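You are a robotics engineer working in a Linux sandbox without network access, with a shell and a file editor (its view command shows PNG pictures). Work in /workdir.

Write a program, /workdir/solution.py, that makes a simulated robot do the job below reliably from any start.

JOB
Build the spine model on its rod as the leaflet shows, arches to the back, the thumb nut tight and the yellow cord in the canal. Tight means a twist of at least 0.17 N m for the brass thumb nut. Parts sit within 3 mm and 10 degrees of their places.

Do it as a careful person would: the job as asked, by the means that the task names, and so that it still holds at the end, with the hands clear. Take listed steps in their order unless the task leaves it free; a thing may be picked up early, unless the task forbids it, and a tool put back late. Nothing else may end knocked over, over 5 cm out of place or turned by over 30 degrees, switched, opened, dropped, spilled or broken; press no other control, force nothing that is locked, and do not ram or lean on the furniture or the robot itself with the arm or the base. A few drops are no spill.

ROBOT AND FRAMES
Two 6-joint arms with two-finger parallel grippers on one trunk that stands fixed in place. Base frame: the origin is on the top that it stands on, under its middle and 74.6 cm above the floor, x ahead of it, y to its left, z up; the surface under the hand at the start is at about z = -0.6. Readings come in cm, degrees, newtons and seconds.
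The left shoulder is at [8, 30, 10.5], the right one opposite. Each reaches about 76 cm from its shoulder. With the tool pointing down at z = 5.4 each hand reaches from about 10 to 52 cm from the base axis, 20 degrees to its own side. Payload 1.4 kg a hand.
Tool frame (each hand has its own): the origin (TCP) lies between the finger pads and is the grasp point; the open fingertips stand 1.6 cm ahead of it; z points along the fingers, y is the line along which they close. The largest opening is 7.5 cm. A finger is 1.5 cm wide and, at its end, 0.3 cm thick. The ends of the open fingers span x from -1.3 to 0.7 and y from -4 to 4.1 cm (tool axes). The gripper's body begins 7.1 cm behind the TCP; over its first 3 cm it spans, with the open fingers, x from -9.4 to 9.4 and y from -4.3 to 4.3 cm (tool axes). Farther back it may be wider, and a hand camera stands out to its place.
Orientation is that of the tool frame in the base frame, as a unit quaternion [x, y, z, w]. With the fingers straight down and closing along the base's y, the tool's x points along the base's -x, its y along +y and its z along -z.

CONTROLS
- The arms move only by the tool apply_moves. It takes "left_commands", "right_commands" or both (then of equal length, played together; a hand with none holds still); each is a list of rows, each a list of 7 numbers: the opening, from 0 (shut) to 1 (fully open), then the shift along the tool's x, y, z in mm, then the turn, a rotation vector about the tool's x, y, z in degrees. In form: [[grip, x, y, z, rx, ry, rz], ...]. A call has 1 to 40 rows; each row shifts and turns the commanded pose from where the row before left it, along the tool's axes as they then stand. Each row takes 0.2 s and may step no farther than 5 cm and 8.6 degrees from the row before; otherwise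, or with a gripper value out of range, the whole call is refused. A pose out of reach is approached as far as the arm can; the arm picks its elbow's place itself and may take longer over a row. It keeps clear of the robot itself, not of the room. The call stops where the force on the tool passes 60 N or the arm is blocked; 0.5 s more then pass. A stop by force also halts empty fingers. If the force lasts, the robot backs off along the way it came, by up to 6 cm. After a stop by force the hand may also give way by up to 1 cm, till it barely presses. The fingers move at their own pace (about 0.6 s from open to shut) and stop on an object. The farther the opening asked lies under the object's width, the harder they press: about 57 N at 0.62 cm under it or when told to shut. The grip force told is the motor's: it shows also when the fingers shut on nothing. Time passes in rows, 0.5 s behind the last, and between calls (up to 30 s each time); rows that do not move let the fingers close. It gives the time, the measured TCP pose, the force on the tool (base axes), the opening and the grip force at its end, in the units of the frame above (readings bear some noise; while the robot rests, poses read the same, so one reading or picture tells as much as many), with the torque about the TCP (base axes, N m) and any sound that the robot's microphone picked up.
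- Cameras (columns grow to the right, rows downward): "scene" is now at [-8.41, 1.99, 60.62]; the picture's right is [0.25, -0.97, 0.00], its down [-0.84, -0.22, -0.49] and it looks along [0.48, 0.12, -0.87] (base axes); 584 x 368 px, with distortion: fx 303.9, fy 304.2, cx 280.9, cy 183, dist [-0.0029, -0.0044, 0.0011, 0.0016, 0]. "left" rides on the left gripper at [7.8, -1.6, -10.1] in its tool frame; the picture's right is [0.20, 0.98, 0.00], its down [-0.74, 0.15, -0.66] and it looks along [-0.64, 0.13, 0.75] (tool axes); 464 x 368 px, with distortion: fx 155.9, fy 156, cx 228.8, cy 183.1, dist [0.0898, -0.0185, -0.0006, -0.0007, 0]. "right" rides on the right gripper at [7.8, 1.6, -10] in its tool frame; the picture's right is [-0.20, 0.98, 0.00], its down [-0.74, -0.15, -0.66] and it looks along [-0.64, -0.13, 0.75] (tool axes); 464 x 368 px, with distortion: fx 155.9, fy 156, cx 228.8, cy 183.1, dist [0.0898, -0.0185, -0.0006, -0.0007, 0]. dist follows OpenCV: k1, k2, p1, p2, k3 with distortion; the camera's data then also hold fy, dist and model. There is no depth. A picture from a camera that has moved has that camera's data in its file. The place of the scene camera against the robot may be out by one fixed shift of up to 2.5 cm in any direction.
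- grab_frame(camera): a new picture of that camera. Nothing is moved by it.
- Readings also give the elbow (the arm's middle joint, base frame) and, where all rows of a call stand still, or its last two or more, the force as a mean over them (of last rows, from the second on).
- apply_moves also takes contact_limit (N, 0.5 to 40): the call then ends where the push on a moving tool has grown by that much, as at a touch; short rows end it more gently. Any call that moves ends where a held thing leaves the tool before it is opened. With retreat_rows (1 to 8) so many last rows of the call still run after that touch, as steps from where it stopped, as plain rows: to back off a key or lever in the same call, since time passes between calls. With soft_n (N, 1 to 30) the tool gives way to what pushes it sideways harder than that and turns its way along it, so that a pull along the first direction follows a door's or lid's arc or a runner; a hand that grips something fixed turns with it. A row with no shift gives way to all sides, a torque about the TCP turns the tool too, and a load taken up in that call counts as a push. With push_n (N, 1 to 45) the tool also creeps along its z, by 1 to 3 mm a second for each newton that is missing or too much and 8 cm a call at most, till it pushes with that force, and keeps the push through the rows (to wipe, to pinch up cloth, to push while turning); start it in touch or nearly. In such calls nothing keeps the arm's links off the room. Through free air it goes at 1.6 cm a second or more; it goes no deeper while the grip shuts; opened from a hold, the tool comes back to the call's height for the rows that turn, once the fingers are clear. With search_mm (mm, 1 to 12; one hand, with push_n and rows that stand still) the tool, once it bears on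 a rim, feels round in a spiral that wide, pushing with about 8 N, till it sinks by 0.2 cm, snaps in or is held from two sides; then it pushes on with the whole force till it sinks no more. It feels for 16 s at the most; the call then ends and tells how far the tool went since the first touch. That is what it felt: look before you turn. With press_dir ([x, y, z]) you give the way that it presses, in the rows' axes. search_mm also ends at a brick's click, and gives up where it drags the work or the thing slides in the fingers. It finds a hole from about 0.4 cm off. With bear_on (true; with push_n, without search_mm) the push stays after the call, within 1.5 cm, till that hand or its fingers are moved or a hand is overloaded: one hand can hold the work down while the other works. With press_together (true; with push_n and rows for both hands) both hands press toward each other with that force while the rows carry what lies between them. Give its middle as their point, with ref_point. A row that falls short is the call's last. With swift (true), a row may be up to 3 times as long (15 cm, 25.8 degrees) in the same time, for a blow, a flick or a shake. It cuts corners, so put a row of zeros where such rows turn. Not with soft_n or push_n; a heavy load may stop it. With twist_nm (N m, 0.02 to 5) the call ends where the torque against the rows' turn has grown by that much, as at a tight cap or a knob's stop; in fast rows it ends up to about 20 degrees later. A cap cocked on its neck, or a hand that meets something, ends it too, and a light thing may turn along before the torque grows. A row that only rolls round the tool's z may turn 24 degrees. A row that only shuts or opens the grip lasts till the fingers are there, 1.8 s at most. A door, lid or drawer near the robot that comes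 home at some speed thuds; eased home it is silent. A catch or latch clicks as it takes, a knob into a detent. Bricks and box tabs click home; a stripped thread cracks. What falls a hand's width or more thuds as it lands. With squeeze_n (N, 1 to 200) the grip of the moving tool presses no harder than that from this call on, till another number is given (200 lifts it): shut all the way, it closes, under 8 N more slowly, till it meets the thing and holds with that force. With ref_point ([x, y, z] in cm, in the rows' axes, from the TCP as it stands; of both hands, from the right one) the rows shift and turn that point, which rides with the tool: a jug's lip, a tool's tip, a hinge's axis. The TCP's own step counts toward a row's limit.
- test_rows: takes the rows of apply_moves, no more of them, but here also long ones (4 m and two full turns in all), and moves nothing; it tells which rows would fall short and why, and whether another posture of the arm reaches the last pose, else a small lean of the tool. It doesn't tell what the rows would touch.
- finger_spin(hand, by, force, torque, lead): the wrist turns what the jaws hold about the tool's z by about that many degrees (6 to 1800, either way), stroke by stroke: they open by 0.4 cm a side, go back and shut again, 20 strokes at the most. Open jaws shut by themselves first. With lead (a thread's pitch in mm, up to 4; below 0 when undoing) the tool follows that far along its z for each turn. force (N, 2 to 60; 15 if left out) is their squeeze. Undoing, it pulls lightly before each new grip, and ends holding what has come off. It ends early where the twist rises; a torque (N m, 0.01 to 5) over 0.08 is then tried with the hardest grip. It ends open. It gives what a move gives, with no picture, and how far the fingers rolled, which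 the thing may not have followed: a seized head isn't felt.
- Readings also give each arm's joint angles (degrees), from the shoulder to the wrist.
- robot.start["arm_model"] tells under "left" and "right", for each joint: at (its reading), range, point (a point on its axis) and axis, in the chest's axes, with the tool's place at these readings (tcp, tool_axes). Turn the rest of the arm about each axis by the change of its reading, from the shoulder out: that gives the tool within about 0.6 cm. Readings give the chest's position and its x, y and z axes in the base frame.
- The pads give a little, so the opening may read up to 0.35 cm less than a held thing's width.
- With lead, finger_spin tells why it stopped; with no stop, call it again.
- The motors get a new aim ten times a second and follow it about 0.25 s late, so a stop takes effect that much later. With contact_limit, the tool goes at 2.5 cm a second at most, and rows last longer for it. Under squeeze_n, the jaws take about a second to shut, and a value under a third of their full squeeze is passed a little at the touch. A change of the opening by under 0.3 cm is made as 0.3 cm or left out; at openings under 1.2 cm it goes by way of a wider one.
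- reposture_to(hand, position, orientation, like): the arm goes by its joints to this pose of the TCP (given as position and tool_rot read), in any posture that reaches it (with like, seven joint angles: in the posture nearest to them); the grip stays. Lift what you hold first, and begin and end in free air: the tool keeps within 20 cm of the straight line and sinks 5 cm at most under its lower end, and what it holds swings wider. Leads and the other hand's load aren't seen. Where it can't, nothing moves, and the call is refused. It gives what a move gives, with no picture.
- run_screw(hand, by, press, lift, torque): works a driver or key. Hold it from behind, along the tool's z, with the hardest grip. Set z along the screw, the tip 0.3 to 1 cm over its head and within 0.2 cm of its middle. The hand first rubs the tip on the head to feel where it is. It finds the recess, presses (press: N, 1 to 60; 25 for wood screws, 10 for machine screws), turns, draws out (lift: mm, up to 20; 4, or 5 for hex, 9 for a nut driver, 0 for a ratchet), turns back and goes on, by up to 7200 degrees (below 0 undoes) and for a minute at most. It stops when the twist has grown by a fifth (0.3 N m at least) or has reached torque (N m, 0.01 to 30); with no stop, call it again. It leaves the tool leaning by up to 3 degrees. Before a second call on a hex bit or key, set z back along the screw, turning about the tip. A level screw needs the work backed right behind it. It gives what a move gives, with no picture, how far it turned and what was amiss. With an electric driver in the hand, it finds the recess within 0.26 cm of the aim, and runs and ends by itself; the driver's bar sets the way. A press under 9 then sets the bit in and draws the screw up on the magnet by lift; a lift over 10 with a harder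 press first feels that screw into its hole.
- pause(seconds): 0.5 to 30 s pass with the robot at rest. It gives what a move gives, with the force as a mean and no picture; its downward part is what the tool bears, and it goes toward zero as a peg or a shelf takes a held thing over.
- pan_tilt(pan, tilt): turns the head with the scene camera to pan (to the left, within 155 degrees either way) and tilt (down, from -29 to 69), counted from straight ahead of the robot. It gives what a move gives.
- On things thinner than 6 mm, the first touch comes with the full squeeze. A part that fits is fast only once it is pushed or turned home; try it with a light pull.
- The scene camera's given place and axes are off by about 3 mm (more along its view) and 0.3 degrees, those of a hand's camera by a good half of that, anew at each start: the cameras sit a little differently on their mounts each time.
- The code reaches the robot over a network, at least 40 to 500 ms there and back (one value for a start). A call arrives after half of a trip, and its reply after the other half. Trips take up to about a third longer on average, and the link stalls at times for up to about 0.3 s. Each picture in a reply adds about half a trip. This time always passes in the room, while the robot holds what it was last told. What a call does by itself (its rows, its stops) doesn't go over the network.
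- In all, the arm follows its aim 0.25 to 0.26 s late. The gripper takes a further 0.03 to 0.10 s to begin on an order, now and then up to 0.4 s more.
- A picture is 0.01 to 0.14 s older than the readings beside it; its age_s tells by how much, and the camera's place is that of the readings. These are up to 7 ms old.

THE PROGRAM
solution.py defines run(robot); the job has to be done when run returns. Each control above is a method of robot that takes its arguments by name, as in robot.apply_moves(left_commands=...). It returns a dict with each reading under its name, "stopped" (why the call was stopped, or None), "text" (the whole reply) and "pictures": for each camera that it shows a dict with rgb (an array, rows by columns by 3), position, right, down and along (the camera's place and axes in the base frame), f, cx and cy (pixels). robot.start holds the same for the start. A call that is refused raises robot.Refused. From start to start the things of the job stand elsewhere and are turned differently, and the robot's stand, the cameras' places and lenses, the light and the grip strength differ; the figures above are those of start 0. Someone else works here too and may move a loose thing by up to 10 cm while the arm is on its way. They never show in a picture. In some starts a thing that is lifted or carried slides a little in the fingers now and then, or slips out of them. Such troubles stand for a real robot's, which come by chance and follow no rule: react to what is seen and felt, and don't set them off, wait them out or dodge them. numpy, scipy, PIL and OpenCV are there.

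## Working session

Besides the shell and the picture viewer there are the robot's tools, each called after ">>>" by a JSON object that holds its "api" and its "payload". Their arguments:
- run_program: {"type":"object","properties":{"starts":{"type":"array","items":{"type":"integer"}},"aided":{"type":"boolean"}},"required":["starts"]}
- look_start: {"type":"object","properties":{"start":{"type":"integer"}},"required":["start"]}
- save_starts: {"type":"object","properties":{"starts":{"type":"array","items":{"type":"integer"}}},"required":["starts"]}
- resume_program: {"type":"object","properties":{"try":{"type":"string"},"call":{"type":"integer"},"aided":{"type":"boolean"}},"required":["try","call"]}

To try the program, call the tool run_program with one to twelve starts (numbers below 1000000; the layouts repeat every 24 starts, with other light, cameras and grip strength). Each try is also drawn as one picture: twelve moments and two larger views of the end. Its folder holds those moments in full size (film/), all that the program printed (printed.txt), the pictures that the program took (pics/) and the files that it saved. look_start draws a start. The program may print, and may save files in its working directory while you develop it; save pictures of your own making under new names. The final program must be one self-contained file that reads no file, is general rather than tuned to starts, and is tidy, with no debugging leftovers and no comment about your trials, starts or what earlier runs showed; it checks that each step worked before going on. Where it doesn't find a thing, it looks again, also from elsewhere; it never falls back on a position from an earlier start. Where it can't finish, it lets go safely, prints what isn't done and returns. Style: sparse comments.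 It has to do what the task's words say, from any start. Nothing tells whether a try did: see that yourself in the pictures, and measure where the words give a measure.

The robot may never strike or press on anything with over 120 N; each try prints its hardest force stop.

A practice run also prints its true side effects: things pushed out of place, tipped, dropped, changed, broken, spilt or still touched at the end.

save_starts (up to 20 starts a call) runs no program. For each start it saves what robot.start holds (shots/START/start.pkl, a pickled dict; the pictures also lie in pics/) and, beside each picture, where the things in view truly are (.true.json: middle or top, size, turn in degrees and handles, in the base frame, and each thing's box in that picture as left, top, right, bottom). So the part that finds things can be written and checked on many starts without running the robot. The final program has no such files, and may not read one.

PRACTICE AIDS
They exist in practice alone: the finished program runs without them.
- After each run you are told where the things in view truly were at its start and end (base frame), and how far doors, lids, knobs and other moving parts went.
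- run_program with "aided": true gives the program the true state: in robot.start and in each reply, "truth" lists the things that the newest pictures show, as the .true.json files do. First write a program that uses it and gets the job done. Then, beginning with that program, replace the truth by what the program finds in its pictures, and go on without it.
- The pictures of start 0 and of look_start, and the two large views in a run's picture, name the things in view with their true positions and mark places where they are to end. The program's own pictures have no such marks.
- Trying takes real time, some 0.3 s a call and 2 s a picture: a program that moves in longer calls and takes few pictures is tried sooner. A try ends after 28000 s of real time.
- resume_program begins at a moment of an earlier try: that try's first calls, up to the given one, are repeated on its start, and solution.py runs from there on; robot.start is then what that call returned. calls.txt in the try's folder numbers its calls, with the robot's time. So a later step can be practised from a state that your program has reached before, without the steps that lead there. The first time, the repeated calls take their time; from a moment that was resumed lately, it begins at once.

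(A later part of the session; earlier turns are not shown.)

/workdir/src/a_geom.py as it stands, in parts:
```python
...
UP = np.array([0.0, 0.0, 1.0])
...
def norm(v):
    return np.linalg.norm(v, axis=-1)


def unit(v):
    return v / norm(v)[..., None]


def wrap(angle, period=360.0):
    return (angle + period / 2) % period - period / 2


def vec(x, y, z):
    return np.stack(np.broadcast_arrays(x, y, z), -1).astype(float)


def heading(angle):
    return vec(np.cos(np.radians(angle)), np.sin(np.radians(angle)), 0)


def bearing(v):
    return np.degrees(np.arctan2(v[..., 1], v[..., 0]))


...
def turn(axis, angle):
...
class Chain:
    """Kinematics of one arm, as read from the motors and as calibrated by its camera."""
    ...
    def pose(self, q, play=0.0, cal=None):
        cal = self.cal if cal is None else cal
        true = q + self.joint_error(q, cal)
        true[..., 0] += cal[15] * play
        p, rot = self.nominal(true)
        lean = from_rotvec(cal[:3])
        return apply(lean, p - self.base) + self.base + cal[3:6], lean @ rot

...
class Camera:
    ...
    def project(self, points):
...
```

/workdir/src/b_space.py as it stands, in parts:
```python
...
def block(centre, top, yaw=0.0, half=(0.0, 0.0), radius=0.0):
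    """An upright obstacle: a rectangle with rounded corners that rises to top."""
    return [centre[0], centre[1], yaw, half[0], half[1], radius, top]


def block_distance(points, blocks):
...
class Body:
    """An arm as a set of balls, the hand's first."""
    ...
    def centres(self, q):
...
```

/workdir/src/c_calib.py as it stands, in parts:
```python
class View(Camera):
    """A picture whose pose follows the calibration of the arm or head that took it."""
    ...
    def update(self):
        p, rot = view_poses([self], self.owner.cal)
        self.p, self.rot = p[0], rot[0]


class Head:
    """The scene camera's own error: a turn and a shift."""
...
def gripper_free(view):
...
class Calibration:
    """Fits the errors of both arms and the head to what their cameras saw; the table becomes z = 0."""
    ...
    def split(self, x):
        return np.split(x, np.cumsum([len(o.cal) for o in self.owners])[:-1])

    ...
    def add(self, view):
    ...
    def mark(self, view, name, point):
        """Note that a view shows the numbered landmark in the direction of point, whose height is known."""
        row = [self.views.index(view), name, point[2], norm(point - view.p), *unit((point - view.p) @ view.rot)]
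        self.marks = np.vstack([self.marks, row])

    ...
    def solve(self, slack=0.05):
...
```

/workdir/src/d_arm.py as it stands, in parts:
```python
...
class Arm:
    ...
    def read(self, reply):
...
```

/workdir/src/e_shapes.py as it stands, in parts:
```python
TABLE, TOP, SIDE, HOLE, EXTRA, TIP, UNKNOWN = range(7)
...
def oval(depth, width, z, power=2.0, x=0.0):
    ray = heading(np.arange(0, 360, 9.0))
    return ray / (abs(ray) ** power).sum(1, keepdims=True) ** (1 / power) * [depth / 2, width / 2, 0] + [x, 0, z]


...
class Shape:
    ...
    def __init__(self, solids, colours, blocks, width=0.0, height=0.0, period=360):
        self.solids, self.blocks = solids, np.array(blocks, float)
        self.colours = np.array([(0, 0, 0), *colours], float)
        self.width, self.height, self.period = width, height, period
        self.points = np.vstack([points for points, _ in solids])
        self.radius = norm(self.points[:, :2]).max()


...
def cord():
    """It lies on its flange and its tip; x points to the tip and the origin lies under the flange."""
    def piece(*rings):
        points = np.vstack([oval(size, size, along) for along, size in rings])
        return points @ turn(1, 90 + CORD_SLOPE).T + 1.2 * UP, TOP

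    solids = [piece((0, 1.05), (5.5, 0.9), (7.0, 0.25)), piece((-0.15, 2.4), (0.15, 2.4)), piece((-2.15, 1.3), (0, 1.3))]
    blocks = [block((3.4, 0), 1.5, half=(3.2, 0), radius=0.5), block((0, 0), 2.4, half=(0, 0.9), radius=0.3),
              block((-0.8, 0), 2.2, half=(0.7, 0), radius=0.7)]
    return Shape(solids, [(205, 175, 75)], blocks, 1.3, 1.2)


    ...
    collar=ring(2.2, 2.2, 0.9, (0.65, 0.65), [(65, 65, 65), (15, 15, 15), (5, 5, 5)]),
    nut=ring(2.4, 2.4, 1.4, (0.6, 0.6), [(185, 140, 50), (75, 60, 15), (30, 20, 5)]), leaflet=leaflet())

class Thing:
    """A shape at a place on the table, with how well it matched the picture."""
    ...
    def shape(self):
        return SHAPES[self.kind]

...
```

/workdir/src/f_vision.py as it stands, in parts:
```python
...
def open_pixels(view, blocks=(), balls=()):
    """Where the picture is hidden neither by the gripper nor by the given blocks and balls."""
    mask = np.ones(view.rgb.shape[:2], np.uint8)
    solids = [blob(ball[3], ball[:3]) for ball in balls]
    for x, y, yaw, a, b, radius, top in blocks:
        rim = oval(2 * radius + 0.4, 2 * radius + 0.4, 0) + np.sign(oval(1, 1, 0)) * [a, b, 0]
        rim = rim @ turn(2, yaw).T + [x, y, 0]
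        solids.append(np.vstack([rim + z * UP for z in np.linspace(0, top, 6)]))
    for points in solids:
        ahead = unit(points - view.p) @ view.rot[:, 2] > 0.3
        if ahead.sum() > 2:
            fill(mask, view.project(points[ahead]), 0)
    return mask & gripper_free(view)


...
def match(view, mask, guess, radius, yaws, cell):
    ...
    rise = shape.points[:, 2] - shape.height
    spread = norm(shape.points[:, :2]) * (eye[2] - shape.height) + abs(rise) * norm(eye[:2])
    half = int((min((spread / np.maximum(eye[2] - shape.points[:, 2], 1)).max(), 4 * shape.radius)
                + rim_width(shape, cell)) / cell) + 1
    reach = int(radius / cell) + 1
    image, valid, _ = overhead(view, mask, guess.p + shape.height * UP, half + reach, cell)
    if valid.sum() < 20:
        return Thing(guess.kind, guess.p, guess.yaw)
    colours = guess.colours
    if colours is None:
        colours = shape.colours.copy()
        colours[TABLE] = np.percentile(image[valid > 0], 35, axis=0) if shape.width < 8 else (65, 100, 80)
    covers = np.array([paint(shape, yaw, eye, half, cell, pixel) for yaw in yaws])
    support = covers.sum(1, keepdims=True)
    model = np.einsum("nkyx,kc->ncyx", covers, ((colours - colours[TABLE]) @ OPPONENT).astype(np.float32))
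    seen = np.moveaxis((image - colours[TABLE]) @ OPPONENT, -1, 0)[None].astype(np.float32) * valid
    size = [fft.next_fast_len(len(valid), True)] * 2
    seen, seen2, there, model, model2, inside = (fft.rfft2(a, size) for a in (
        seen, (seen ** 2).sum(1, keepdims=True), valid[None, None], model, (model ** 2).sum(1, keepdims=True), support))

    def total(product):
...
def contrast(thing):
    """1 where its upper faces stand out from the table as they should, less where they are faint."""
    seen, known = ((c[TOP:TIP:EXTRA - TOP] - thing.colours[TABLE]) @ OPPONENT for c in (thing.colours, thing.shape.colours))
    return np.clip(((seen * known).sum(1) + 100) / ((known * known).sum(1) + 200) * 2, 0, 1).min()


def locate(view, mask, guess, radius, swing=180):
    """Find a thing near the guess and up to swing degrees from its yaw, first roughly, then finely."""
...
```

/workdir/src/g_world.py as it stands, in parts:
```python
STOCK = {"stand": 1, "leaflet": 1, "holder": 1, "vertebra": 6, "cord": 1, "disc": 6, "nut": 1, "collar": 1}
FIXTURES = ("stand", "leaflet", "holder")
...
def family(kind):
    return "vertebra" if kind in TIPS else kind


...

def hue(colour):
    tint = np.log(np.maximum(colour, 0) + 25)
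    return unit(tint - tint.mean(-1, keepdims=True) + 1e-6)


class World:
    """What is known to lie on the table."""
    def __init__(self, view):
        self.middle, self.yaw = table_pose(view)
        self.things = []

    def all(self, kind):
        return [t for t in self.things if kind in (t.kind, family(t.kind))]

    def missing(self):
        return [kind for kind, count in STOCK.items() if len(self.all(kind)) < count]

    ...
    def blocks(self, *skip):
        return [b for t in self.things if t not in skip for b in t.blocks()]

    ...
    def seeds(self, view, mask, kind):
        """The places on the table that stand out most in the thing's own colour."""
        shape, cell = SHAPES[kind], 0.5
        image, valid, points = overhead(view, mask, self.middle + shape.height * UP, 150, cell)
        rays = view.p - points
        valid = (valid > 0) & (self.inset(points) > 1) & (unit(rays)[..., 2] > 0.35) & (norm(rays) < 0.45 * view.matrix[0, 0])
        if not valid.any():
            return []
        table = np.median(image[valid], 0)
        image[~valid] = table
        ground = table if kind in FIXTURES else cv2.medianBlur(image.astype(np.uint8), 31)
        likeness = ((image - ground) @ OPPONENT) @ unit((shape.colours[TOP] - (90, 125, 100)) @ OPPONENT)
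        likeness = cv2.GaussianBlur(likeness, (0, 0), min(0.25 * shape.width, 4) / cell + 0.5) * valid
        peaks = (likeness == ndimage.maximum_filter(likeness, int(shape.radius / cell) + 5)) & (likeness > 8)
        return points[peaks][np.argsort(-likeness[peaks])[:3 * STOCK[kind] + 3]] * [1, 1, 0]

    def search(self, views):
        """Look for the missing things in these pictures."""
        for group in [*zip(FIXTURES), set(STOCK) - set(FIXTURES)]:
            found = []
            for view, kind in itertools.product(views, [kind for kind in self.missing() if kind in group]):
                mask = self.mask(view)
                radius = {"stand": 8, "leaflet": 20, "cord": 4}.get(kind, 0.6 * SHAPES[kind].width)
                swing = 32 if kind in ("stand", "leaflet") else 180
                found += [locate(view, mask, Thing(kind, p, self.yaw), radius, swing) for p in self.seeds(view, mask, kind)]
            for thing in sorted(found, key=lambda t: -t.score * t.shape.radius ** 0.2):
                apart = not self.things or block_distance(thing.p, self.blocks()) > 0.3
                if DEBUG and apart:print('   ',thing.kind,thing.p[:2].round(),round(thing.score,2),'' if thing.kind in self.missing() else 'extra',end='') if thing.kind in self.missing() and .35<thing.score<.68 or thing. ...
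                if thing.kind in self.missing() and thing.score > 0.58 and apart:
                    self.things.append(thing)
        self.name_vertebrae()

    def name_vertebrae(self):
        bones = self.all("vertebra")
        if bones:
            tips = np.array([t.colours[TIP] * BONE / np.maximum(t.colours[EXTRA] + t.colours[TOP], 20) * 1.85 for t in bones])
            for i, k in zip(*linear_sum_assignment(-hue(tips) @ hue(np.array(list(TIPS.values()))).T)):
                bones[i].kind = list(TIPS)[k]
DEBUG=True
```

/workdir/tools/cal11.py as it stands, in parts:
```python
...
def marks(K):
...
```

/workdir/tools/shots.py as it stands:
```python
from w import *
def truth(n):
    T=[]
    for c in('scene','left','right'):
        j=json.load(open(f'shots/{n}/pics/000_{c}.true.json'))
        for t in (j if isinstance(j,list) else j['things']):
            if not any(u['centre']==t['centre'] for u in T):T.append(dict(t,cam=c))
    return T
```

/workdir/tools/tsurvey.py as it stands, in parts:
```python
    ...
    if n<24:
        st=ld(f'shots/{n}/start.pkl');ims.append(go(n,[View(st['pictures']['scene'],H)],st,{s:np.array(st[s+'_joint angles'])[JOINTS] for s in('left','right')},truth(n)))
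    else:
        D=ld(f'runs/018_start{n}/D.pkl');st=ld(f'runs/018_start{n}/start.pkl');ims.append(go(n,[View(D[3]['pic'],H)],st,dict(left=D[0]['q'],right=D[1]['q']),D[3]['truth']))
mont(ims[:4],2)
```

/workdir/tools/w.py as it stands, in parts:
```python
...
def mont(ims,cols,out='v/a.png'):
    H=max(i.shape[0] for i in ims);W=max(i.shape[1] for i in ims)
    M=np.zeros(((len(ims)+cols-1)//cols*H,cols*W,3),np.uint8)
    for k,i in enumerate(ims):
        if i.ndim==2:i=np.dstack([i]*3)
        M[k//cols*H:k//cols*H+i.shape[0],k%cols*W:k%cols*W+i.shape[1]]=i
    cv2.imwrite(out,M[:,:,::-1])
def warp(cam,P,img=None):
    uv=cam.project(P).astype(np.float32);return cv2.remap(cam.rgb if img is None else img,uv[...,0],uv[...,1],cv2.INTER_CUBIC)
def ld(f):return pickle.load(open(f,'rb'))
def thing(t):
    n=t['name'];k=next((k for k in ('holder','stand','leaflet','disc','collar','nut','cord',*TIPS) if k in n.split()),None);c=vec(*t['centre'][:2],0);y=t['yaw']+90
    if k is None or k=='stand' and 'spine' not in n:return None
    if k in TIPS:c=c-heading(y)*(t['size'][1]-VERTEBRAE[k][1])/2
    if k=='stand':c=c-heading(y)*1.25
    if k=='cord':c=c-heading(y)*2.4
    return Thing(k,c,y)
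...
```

View /workdir/v/a.png

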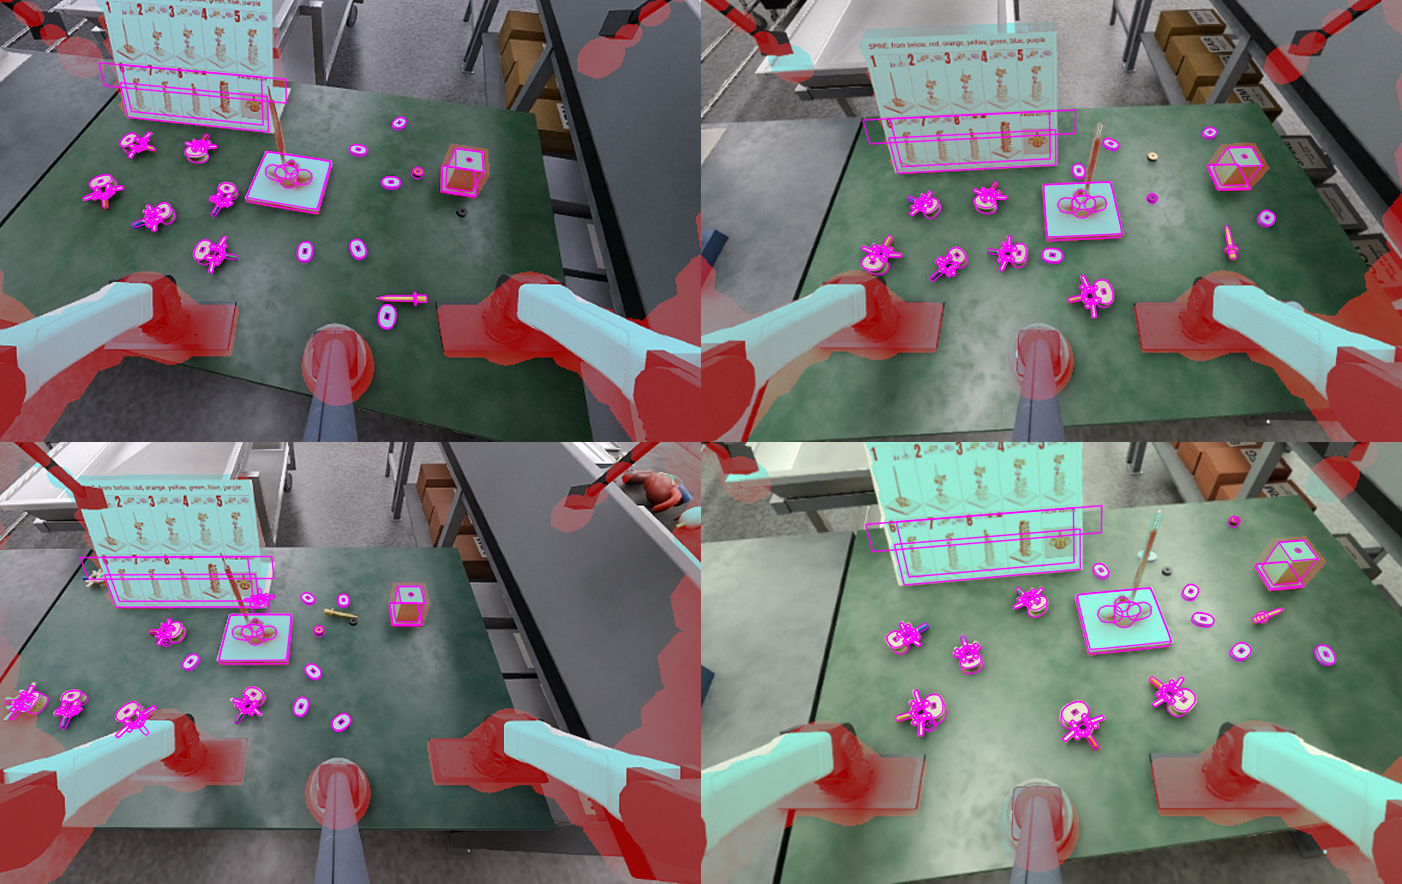

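```bash
cd /workdir && cat > /tmp/t4.py <<'E'
import sys;sys.path.insert(0,'tools')
from shots import *
H=Head();H.cal[5]=.6;R={k:[] for k in('nut','collar','cord')}
for n in list(range(24))+[24,26,28,38]:
    if n<24:pic,T=ld(f'shots/{n}/start.pkl')['pictures']['scene'],[t for t in truth(n) if t['cam']=='scene']
    else:d=ld(f'runs/018_start{n}/D.pkl')[3];pic,T=d['pic'],d['truth']
    v=View(pic,H);m=gripper_free(v);T=list(filter(None,map(thing,T)))
    ds=[t for t in T if t.kind=='disc'];sh=[locate(v,m,t,4).p-t.p for t in ds]
    for t in T:
        if t.kind in R:
            t.p+=np.median(sh,0);b=locate(v,m,t,1.5);R[t.kind].append((b,cv2.resize(cv2.getRectSubPix(v.rgb,(20,20) if t.kind!='cord' else (50,50),tuple(map(float,v.project(b.p+UP+heading(b.yaw)*2.4*(t.kind=='cord'))))),(100,100),interpolation=cv2.INTER_CUBIC)))
ims=[]
for k,L in R.items():
    print(k,np.median([b.colours for b,_ in L if b.colours is not None],0).round().tolist())
    for b,im in L:cv2.putText(im,'%.2f %.1f'%(b.score,contrast(b)),(2,12),0,.45,(255,255,0));ims.append(im)
mont(ims,14)
E
python3 /tmp/t4.py
```

```text
nut [[92.0, 105.0, 92.0], [192.0, 155.0, 87.0], [40.0, 37.0, 16.0], [63.0, 31.0, -18.0]]
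collar [[83.0, 100.0, 91.0], [70.0, 69.0, 71.0], [6.0, 12.0, 11.0], [15.0, 15.0, 17.0]]
cord [[82.0, 94.0, 75.0], [171.0, 153.0, 95.0]]
```

View /workdir/v/a.png

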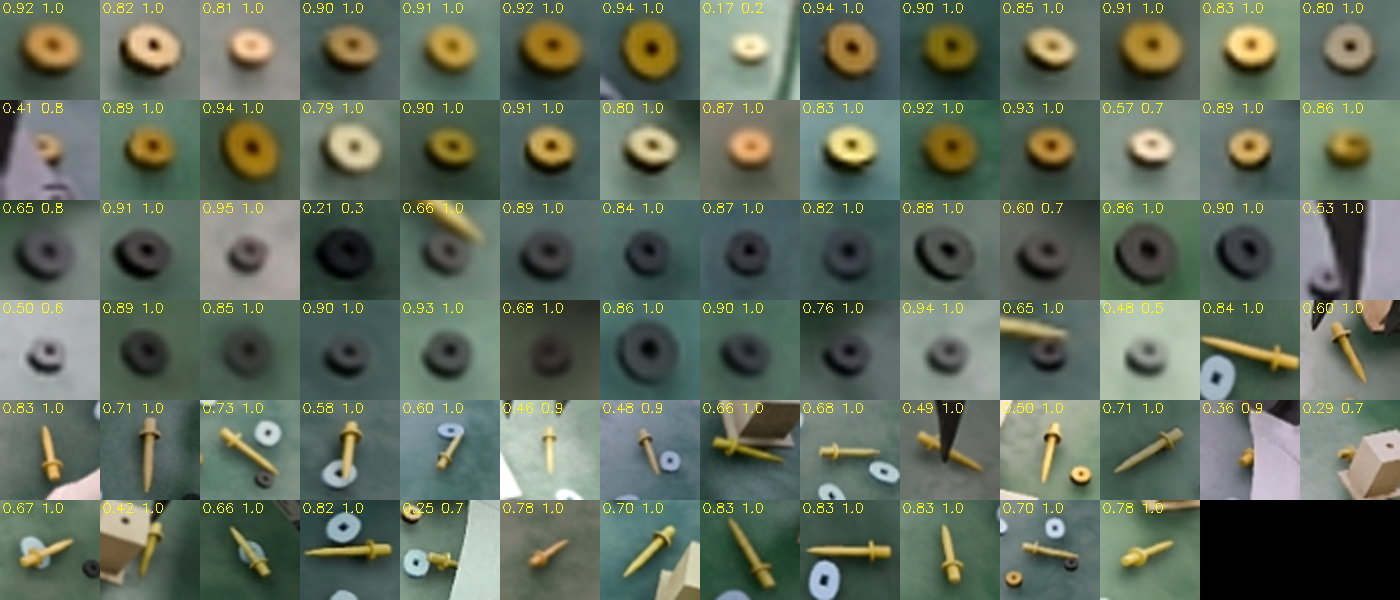

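```bash
cd /workdir && python3 - <<'E'
p='src/f_vision.py';s=open(p).read()
a=s.index("    colours = guess.colours\n");b=s.index("    covers = ")
s=s[:a]+"    colours = shape.colours if guess.colours is None else guess.colours\n"+s[b:]
s=s.replace("(c[TOP:TIP:EXTRA - TOP] - thing.colours[TABLE])","(c[TOP:TIP:EXTRA - TOP] - c[TABLE])")
s=s.replace("oval(2 * radius + 0.4, 2 * radius + 0.4, 0)","oval(2, 2, 0) * (radius + 0.2 + 0.06 * b)")
open(p,'w').write(s)
p='src/e_shapes.py';s=open(p).read()
s=s.replace("[(0, 0, 0), *colours]","[(80, 100, 85), *colours]").replace("[(185, 140, 50), (75, 60, 15), (30, 20, 5)]","[(190, 150, 80), (55, 45, 15), (50, 30, 5)]").replace("[(205, 175, 75)]","[(180, 160, 90)]")
open(p,'w').write(s)
p='src/g_world.py';s=open(p).read()
s=s.replace("for group in [*zip(FIXTURES), set(STOCK) - set(FIXTURES)]:","for kind in self.missing():").replace("for view, kind in itertools.product(views, [kind for kind in self.missing() if kind in group]):","for view in views:")
s=s.replace(" * t.shape.radius ** 0.2","").replace("[:3 * STOCK[kind] + 3]","[:4 if kind in FIXTURES else 2 * STOCK[kind] + 6]").replace("(90, 125, 100)","shape.colours[TABLE]").replace("likeness > 8","likeness > 4")
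open(p,'w').write(s)
E
python3 tools/tsurvey.py 24 26 28 38; python3 tools/tsurvey.py 1 3 5 6 7 8 16 18 20 | cut -c1-260
```

```text
24    vertebra [10. 46.] 0.56 extra    cord [14. 46.] 0.53 extra    disc [13. 46.] 0.54 extra    collar [ 16. -34.] 0.58 extra
   2.7 s [] [2.1  0.29] 2.0 []
26
   2.6 s ['disc'] [ 1.15 -0.17] 0.8 ['MISS disc [  8.7 -49.5]']
28    vertebra [19. 70.] 0.67     cord [ 9. 54.] 0.58 extra
   2.6 s ['vertebra'] [1.77 0.15] 2.2 ['yaw yellow 10', 'MISS blue [57.1  69.26]']
38    cord [ 12. -47.] 0.58 extra    disc [ 11. -48.] 0.46     collar [16. 35.] 0.67 extra    collar [ 16. -34.] 0.66 extra
   2.7 s ['disc'] [ 2.43 -0.52] 1.4 ['MISS disc [ 57.9 -26.3]']
1    vertebra [46. 41.] 0.6     vertebra [52. 19.] 0.5     vertebra [50. 26.] 0.43     vertebra [52. 37.] 0.43     vertebra [55.  5.] 0.38     vertebra [72.  8.] 0.37     cord [ 28. -58.] 0.63     cord [ 50. -36.] 0.59 extra    disc [ 56. -26.] 0.54     disc [
   2.7 s ['holder', 'vertebra', 'disc'] [ 0.7  -0.07] 0.9 ['MISS orange [14.6  -0.48]', 'MISS disc [ 46.  -27.2]', 'MISS yellow [32.21 43.08]', 'MISS blue [11.07 19.23]', 'MISS disc [ 55.2 -26. ]', 'MISS purple [22.89 12.93]', 'MISS cord [ 48.61 -35.16]', 'MIS
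3    vertebra [51. 44.] 0.65     vertebra [51. 34.] 0.54     disc [54. 35.] 0.37     nut [52. 28.] 0.53 extra
   2.7 s ['vertebra', 'disc'] [1.02 0.25] 1.5 ['MISS red [27.5  51.67]', 'MISS orange [23.02 33.72]', 'MISS disc [21.7  2. ]', 'NAME yellow->orange', 'MISS disc [21.2  9.6]', 'MISS green [14.07 53.51]', 'MISS blue [41.11 58.96]']
5    vertebra [55. 15.] 0.42     vertebra [18. 32.] 0.4     cord [ 58. -15.] 0.59     cord [70. 51.] 0.53 extra    nut [48. 26.] 0.54 extra
   2.9 s ['vertebra'] [ 1.09 -0.58] 1.8 ['NAME red->purple', 'MISS green [50.03 26.47]', 'MISS blue [45.33 49.41]', 'MISS purple [15.85 27.54]']
6    stand [38. 17.] 0.65     vertebra [17. 61.] 0.61     cord [47. -2.] 0.61     cord [36. 34.] 0.51 extra    disc [64. 52.] 0.36     nut [37. 34.] 0.61 extra    collar [ 16. -34.] 0.36 
   2.7 s ['vertebra', 'disc', 'collar'] [ 1.24 -0.33] 1.5 ['MISS red [43.1  50.41]', 'MISS disc [11.4 13.6]', 'MISS orange [30.37 35.5 ]', 'MISS blue [45.14 59.8 ]', 'MISS purple [21.09 48.83]', 'MISS collar [19.3 -6.3]']
7    holder [35. 11.] 0.45     vertebra [ 34. -64.] 0.72 extra    vertebra [ 17. -84.] 0.57 extra    cord [ 35. -66.] 0.55     cord [ 61. -25.] 0.53     cord [ 25. -66.] 0.45     cord [ 14. -81.] 0.38     disc [ 61. -25.] 0.38     nut [ 19. -81.] 0.67 extra   
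   2.5 s ['holder', 'cord', 'disc', 'collar'] [ 1.12 -0.2 ] 0.9 ['MISS disc [ 42.1 -57.9]', 'MISS disc [ 60.9 -30.2]', 'MISS cord [ 43.32 -36.22]', 'MISS holder [ 51.1 -56.4]']
8    leaflet [68. 25.] 0.64     vertebra [50. 49.] 0.61     vertebra [11.  8.] 0.59     vertebra [28. 54.] 0.44     cord [37. 66.] 0.65     cord [27. 56.] 0.63 extra    cord [19. 48.] 0.55 extra    cord [55. -8.] 0.53 extra    nut [ 52. -10.] 0.53 extra    col
   2.5 s ['vertebra', 'disc'] [0.58 0.74] 0.8 ['NAME red->blue', 'MISS disc [ 29.1 -41.1]', 'MISS yellow [37.93 49.99]', 'MISS blue [54.88 56.09]', 'MISS collar [18.3 -7.6]', 'MISS cord [56.63 -8.  ]']
16    vertebra [50. 26.] 0.68     vertebra [50. 35.] 0.65     cord [22. -4.] 0.67     cord [51. 45.] 0.59 extra    disc [52. 46.] 0.63     disc [58. 39.] 0.54 extra    nut [24. -3.] 0.54 extra
   2.4 s ['vertebra'] [0.18 1.22] 1.1 ['MISS red [33.63 45.37]', 'MISS disc [23.  -5.3]', 'MISS blue [42.93 62.83]', 'MISS purple [11.5  51.81]']
18    cord [ 19. -68.] 0.65     cord [ 23. -53.] 0.51 extra    collar [ 16. -32.] 0.51     collar [33. 31.] 0.48     collar [-3. 35.] 0.46     collar [-3. 30.] 0.43     collar [21. 31.] 0.41     collar [18. 10.] 0.4 
   2.4 s ['holder', 'disc', 'collar'] [1.72 0.67] 2.5 ['MISS disc [ 48.4 -31.1]', 'MISS disc [ 19.7 -67.1]', 'MISS disc [ 48.9 -39.5]', 'MISS holder [ 42.1 -58.2]']
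20    stand [ 35. -12.] 0.68     vertebra [ 4. 12.] 0.42     cord [ 59. -51.] 0.46     cord [ 11. -19.] 0.45     cord [ 44. -42.] 0.44     nut [ 35. -43.] 0.6 extra    collar [ 64. -52.] 0.62 extra    collar [-3. -5.] 0.5 extra
   2.8 s ['holder', 'vertebra', 'cord'] [ 0.55 -0.34] 1.1 ['MISS yellow [ 4.59 11.52]', 'MISS disc [ 37.8 -65. ]', 'MISS cord [ 33.24 -42.59]']
```

```bash
cd /workdir && python3 - <<'E'
p='src/g_world.py';s=open(p).read()
a=s.index("    def search(self");b=s.index("    def name_vertebrae")
s=s[:a]+'''    def search(self, views):
        """Look for the missing things in these pictures, the large ones first."""
        for kind in self.missing():
            found = []
            radius = {"stand": 8, "leaflet": 20, "cord": 4}.get(kind, 0.6 * SHAPES[kind].width)
            swing = 32 if kind in ("stand", "leaflet") else 180
            for view in views:
                mask = self.mask(view)
                found += [locate(view, mask, Thing(kind, p, self.yaw), radius, swing) for p in self.seeds(view, mask, kind)]
            for thing in sorted(found, key=lambda t: -t.score):
                doubt = 0.2 * sum(family(t.kind) == kind and norm(t.p - thing.p) < 4 for t in self.refuted)
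                apart = not self.things or block_distance(thing.p, self.blocks()) > -0.4
                alone = all(norm(t.p - thing.p) > 2.8 for t in self.all(kind))
                if kind in self.missing() and thing.score > 0.58 + doubt and apart and alone:
                    self.things.append(thing)
        self.name_vertebrae()

    def review(self, views, radius):
        """Place each thing by all the pictures that should show it; drop it where most of them don't."""
        masks = [self.mask(view, *self.parts()) for view in views]
        sightings = []
        for thing in list(self.things):
            own = [self.mask(view, *self.things) for view in views] if thing.kind in FIXTURES else masks
            seen = [(v, locate(v, mask, thing, radius, 16)) for v, mask in zip(views, own) if shows(v, mask, thing)]
            good = [(v, t) for v, t in seen if t.score > 0.55]
            if DEBUG:print(thing.kind,len(good),'/',len(seen),np.sort([t.score for v,t in seen])[[0,len(seen)//2]] if seen else '',np.std([t.p[:2] for v,t in good],0) if good else '',round(np.std([t.yaw for v,t in good] or 0),1))
            if len(good) < 0.4 * len(seen) and thing.kind not in FIXTURES:
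                self.drop(thing)
            elif good:
                weights = [(t.score - 0.5) * (v.matrix[0, 0] * v.p[2] / norm(v.p - t.p) ** 2) ** 2 for v, t in good]
                for name in ("p", "yaw", "score", "colours"):
                    setattr(thing, name, np.average([getattr(t, name) for _, t in good], 0, weights))
                sightings.append(good)
        self.name_vertebrae()
        return sightings

    def drop(self, thing):
        self.things.remove(thing)
        self.refuted.append(thing)

'''+s[b:]
s=s.replace("        self.things = []\n","        self.things, self.refuted = [], []\n")
s=s.replace("    def missing(self):",'''    def parts(self):
        return [t for t in self.things if t.kind not in FIXTURES and t.p[2] < SACRUM_TOP / 2]

    def missing(self):''')
s=s.replace("def hue(",'''def shows(view, mask, thing):
    eye = view.p - thing.p
    if unit(eye)[2] < 0.45 or norm(eye) / view.matrix[0, 0] > 0.3 + 0.01 * thing.shape.radius:
        return False
    pixels = view.project(thing.shape.points @ turn(2, thing.yaw).T + thing.p)[None].astype(np.float32)
    return cv2.remap(mask, pixels, None, cv2.INTER_NEAREST).mean() > (0.7 if thing.kind in FIXTURES else 0.92)


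def hue(''').replace("DEBUG=True","DEBUG=False")
open(p,'w').write(s)
E
cat >> src/f_vision.py <<'E'


def rod_place(views, guess, yaw):
    """The place near the guess where both edges of the upright bar show most sharply in all views."""
    steps, heights = np.arange(-0.9, 0.91, 0.02), np.arange(12.0, BAR_TOP - 1, 0.15)
    shifts = vec(steps, steps[:, None], 0)
    across = np.arange(-2.2, 2.21, 0.02)
    votes = 0
    for view in views:
        side = heading(bearing(guess - view.p) + 90)
        pixels = view.project(guess + across[:, None] * side + heights[:, None, None] * UP).astype(np.float32)
        strip = cv2.remap(view.rgb.astype(np.float32), pixels, None, cv2.INTER_CUBIC)
        rows = cv2.remap(gripper_free(view), pixels, None, cv2.INTER_NEAREST)[:, 40:-40].all(1)
        edges = np.sqrt(norm(ndimage.gaussian_filter1d(strip, 2, axis=1, order=1)))[rows].sum(0) / (rows.sum() + 10)
        half = abs(side @ turn(2, yaw)) @ [0.275, 0.425, 0]
        votes = votes + np.sqrt(np.interp(shifts @ side - half, across, edges) * np.interp(shifts @ side + half, across, edges))
    return guess + shifts.reshape(-1, 3)[cv2.GaussianBlur(votes, (0, 0), 1.5).argmax()]
E
cat > tools/c38.py <<'E'
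import sys;sys.path.insert(0,'tools')
import w;from w import *
D=ld('runs/018_start38/D.pkl');st=ld('runs/018_start38/start.pkl');TT=list(filter(None,map(thing,ld('runs/018_start38/TT.pkl'))))
C={s:Chain(st,s) for s in('left','right')};H=Head();K=Calibration([*C.values(),H])
base=C['left'].base;F=[block((0,0),3.5,radius=5.8),block((-1,0),12.0,radius=3.5)]
for foot in (base,base*[1,-1,1]):F+=[block(foot,17.0,radius=6.5),block(foot,2.3,half=(3.8,10.2),radius=0.3)]
B={s:np.c_[Body(C[s],7.5).centres(D[i]['q']),1.25*Body(C[s],7.5).radii] for i,s in enumerate(C)}
V=[View(d['pic'],H) if d['side']=='scene' else View(d['pic'],C[d['side']],d['q'],d['play'],d['opening']) for d in D]
for v in V:v.robot=F,np.vstack(list(B.values())) if v.q is None else []
def cal(idx):
    K.__init__(K.owners)
    for v in V:v.update()
    t0=time.time();W=World(V[3]);W.search([V[3]])
    for i in idx:K.add(V[i])
    print(len(K.pairs),K.solve()*156,time.time()-t0)
    for r in (4.5,3):
        K.marks=K.marks[:0]
        for n,g in enumerate(W.review(K.views,r)):
            for v,t in g:
                if t.kind not in FIXTURES+('cord',) and t.score>.65:K.mark(v,n,t.p+t.shape.height*UP)
        print(len(K.marks),K.solve()*156,time.time()-t0)
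    W.search(K.views);w.DEBUG=len(sys.argv)>1;W.review(K.views,1);w.DEBUG=False;print(W.missing(),time.time()-t0)
    for v in V:v.update()
    P=[(t,min(W.all(t.kind),key=lambda u:norm(u.p-t.p))) for t in TT]
    a,b=(np.array([p[k].p for p in P if p[0].kind=='disc']) for k in(0,1));R=Rotation.align_vectors(a-a.mean(0),b-b.mean(0))[0].as_matrix();to=lambda p:R@(p-b.mean(0))+a.mean(0)
    print(' '.join(f'{t.kind[:3]}{(to(u.p)-t.p)[:2].round(1)}{wrap(u.yaw-t.yaw,t.shape.period or 1):.0f}' for t,u in P))
    s=W.all('stand')[0]
    for g in (V[45:],V[45::2],V[46::2]):print(to(rod_place(g,s.p,s.yaw))[:2],end='')
    print([t.p for t in TT if t.kind=='stand'])
    for i,d in enumerate(D):
        if d['name'] in('spinal disc','black collar'):
            v=V[i];u=min(W.all(d['name'].split()[1]),key=lambda u:norm(u.p-v.owner.pose(v.q)[0]));print((locate(v,gripper_free(v),u,1).p-u.p)[:2],end='')
    print();print(C['right'].cal)
    return W
if __name__=='__main__':
    W=cal([2,3,4,*range(5,17),*range(23,35),*range(45,51)])
    W=cal([3,*range(5,17,2),*range(23,35,2),*range(45,51)])
    s=W.all('stand')[0];r=rod_place(V[45:],s.p,s.yaw);ims=[]
    for v in V[45:]:
        side=heading(bearing(r-v.p)+90);im=warp(v,r+np.arange(-2,2.01,.02)[:,None]*side+np.arange(29,4,-.04)[:,None,None]*UP);h=abs(side@turn(2,s.yaw))@[.275,.425,0]
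        im[::8,int(round(100-h*50))]=im[::8,int(round(100+h*50))]=(255,0,255);im[[42,116,585],::4]=(255,0,0);ims.append(im)
    mont(ims,6)
E
python3 tools/c38.py
```

```text
1182 0.11726575570235874 6.110136032104492
83 0.1313870882778204 9.382572889328003
87 0.13640945309384292 12.963550806045532
[] 19.62609338760376
dis[-0. -0.]-0 red[-0.1  0.1]1 dis[-0.  0.]1 ora[0.  0.3]-1 dis[-0.  0.]-2 yel[0.1 0.1]-1 dis[-0. -0.]-2 gre[0.2 0.2]-0 dis[0.1 0. ]1 blu[ 0.2 -0.2]1 dis[0. 0.]2 pur[0.2 0.1]0 col[ 0.1 -0. ]0 cor[ 0.1 -0.1]-1 sta[-0.  0.]0 lea[0.9 0.2]0 nut[-0.1  0. ]0 hol[  33.1 -129. ]-0 hol[0.1 0. ]-0
[ 37.41 -17.97][ 37.39 -17.97][ 37.43 -17.97][array([ 37.26, -17.85,   0.  ])]
[ 0.22 -0.  ][0.08 0.02][ 0.13 -0.11][ 0.01 -0.08][-0.02  0.05][-0.05  0.14][-0.03  0.06]
[ 0.19 -0.7   0.63 -0.46 -0.33  0.88  0.81 -0.29 -1.16  0.61  3.4   0.03  0.1   0.24 -0.54 -0.13 -0.04  0.18  0.14  0.06  0.15 -0.28]
490 0.10206197286325694 4.129281520843506
43 0.10099877532775677 6.169073820114136
45 0.10184397746804064 8.46001148223877
[] 12.27391242980957
dis[-0. -0.]0 red[-0.1  0. ]1 dis[-0. -0.]0 ora[0.  0.2]-1 dis[-0.   0.1]-3 yel[-0.  0.]-1 dis[-0.  -0.1]-3 gre[0.2 0.1]-0 dis[0. 0.]2 blu[ 0.  -0.3]2 dis[0.1 0. ]0 pur[0.1 0. ]-1 col[ 0.1 -0. ]0 cor[ 0.1 -0. ]-1 sta[-0.  -0.1]-0 lea[0.8 0.2]-0 nut[ 0. -0.]0 hol[  33.1 -129.2]-1 hol[ 0.1 -0.2]-1
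[ 37.31 -17.97][ 37.33 -17.99][ 37.31 -17.97][array([ 37.26, -17.85,   0.  ])]
[0.22 0.04][0.09 0.03][ 0.12 -0.03][ 0.02 -0.08][0.05 0.06][-0.01  0.01][0.12 0.18]
[ 0.09 -0.96  0.48 -0.37 -0.36  0.85  0.67 -0.18 -1.21  0.65  3.45  0.04  0.09  0.32 -0.38 -0.14  0.04  0.24  0.18  0.19  0.17 -0.18]
```

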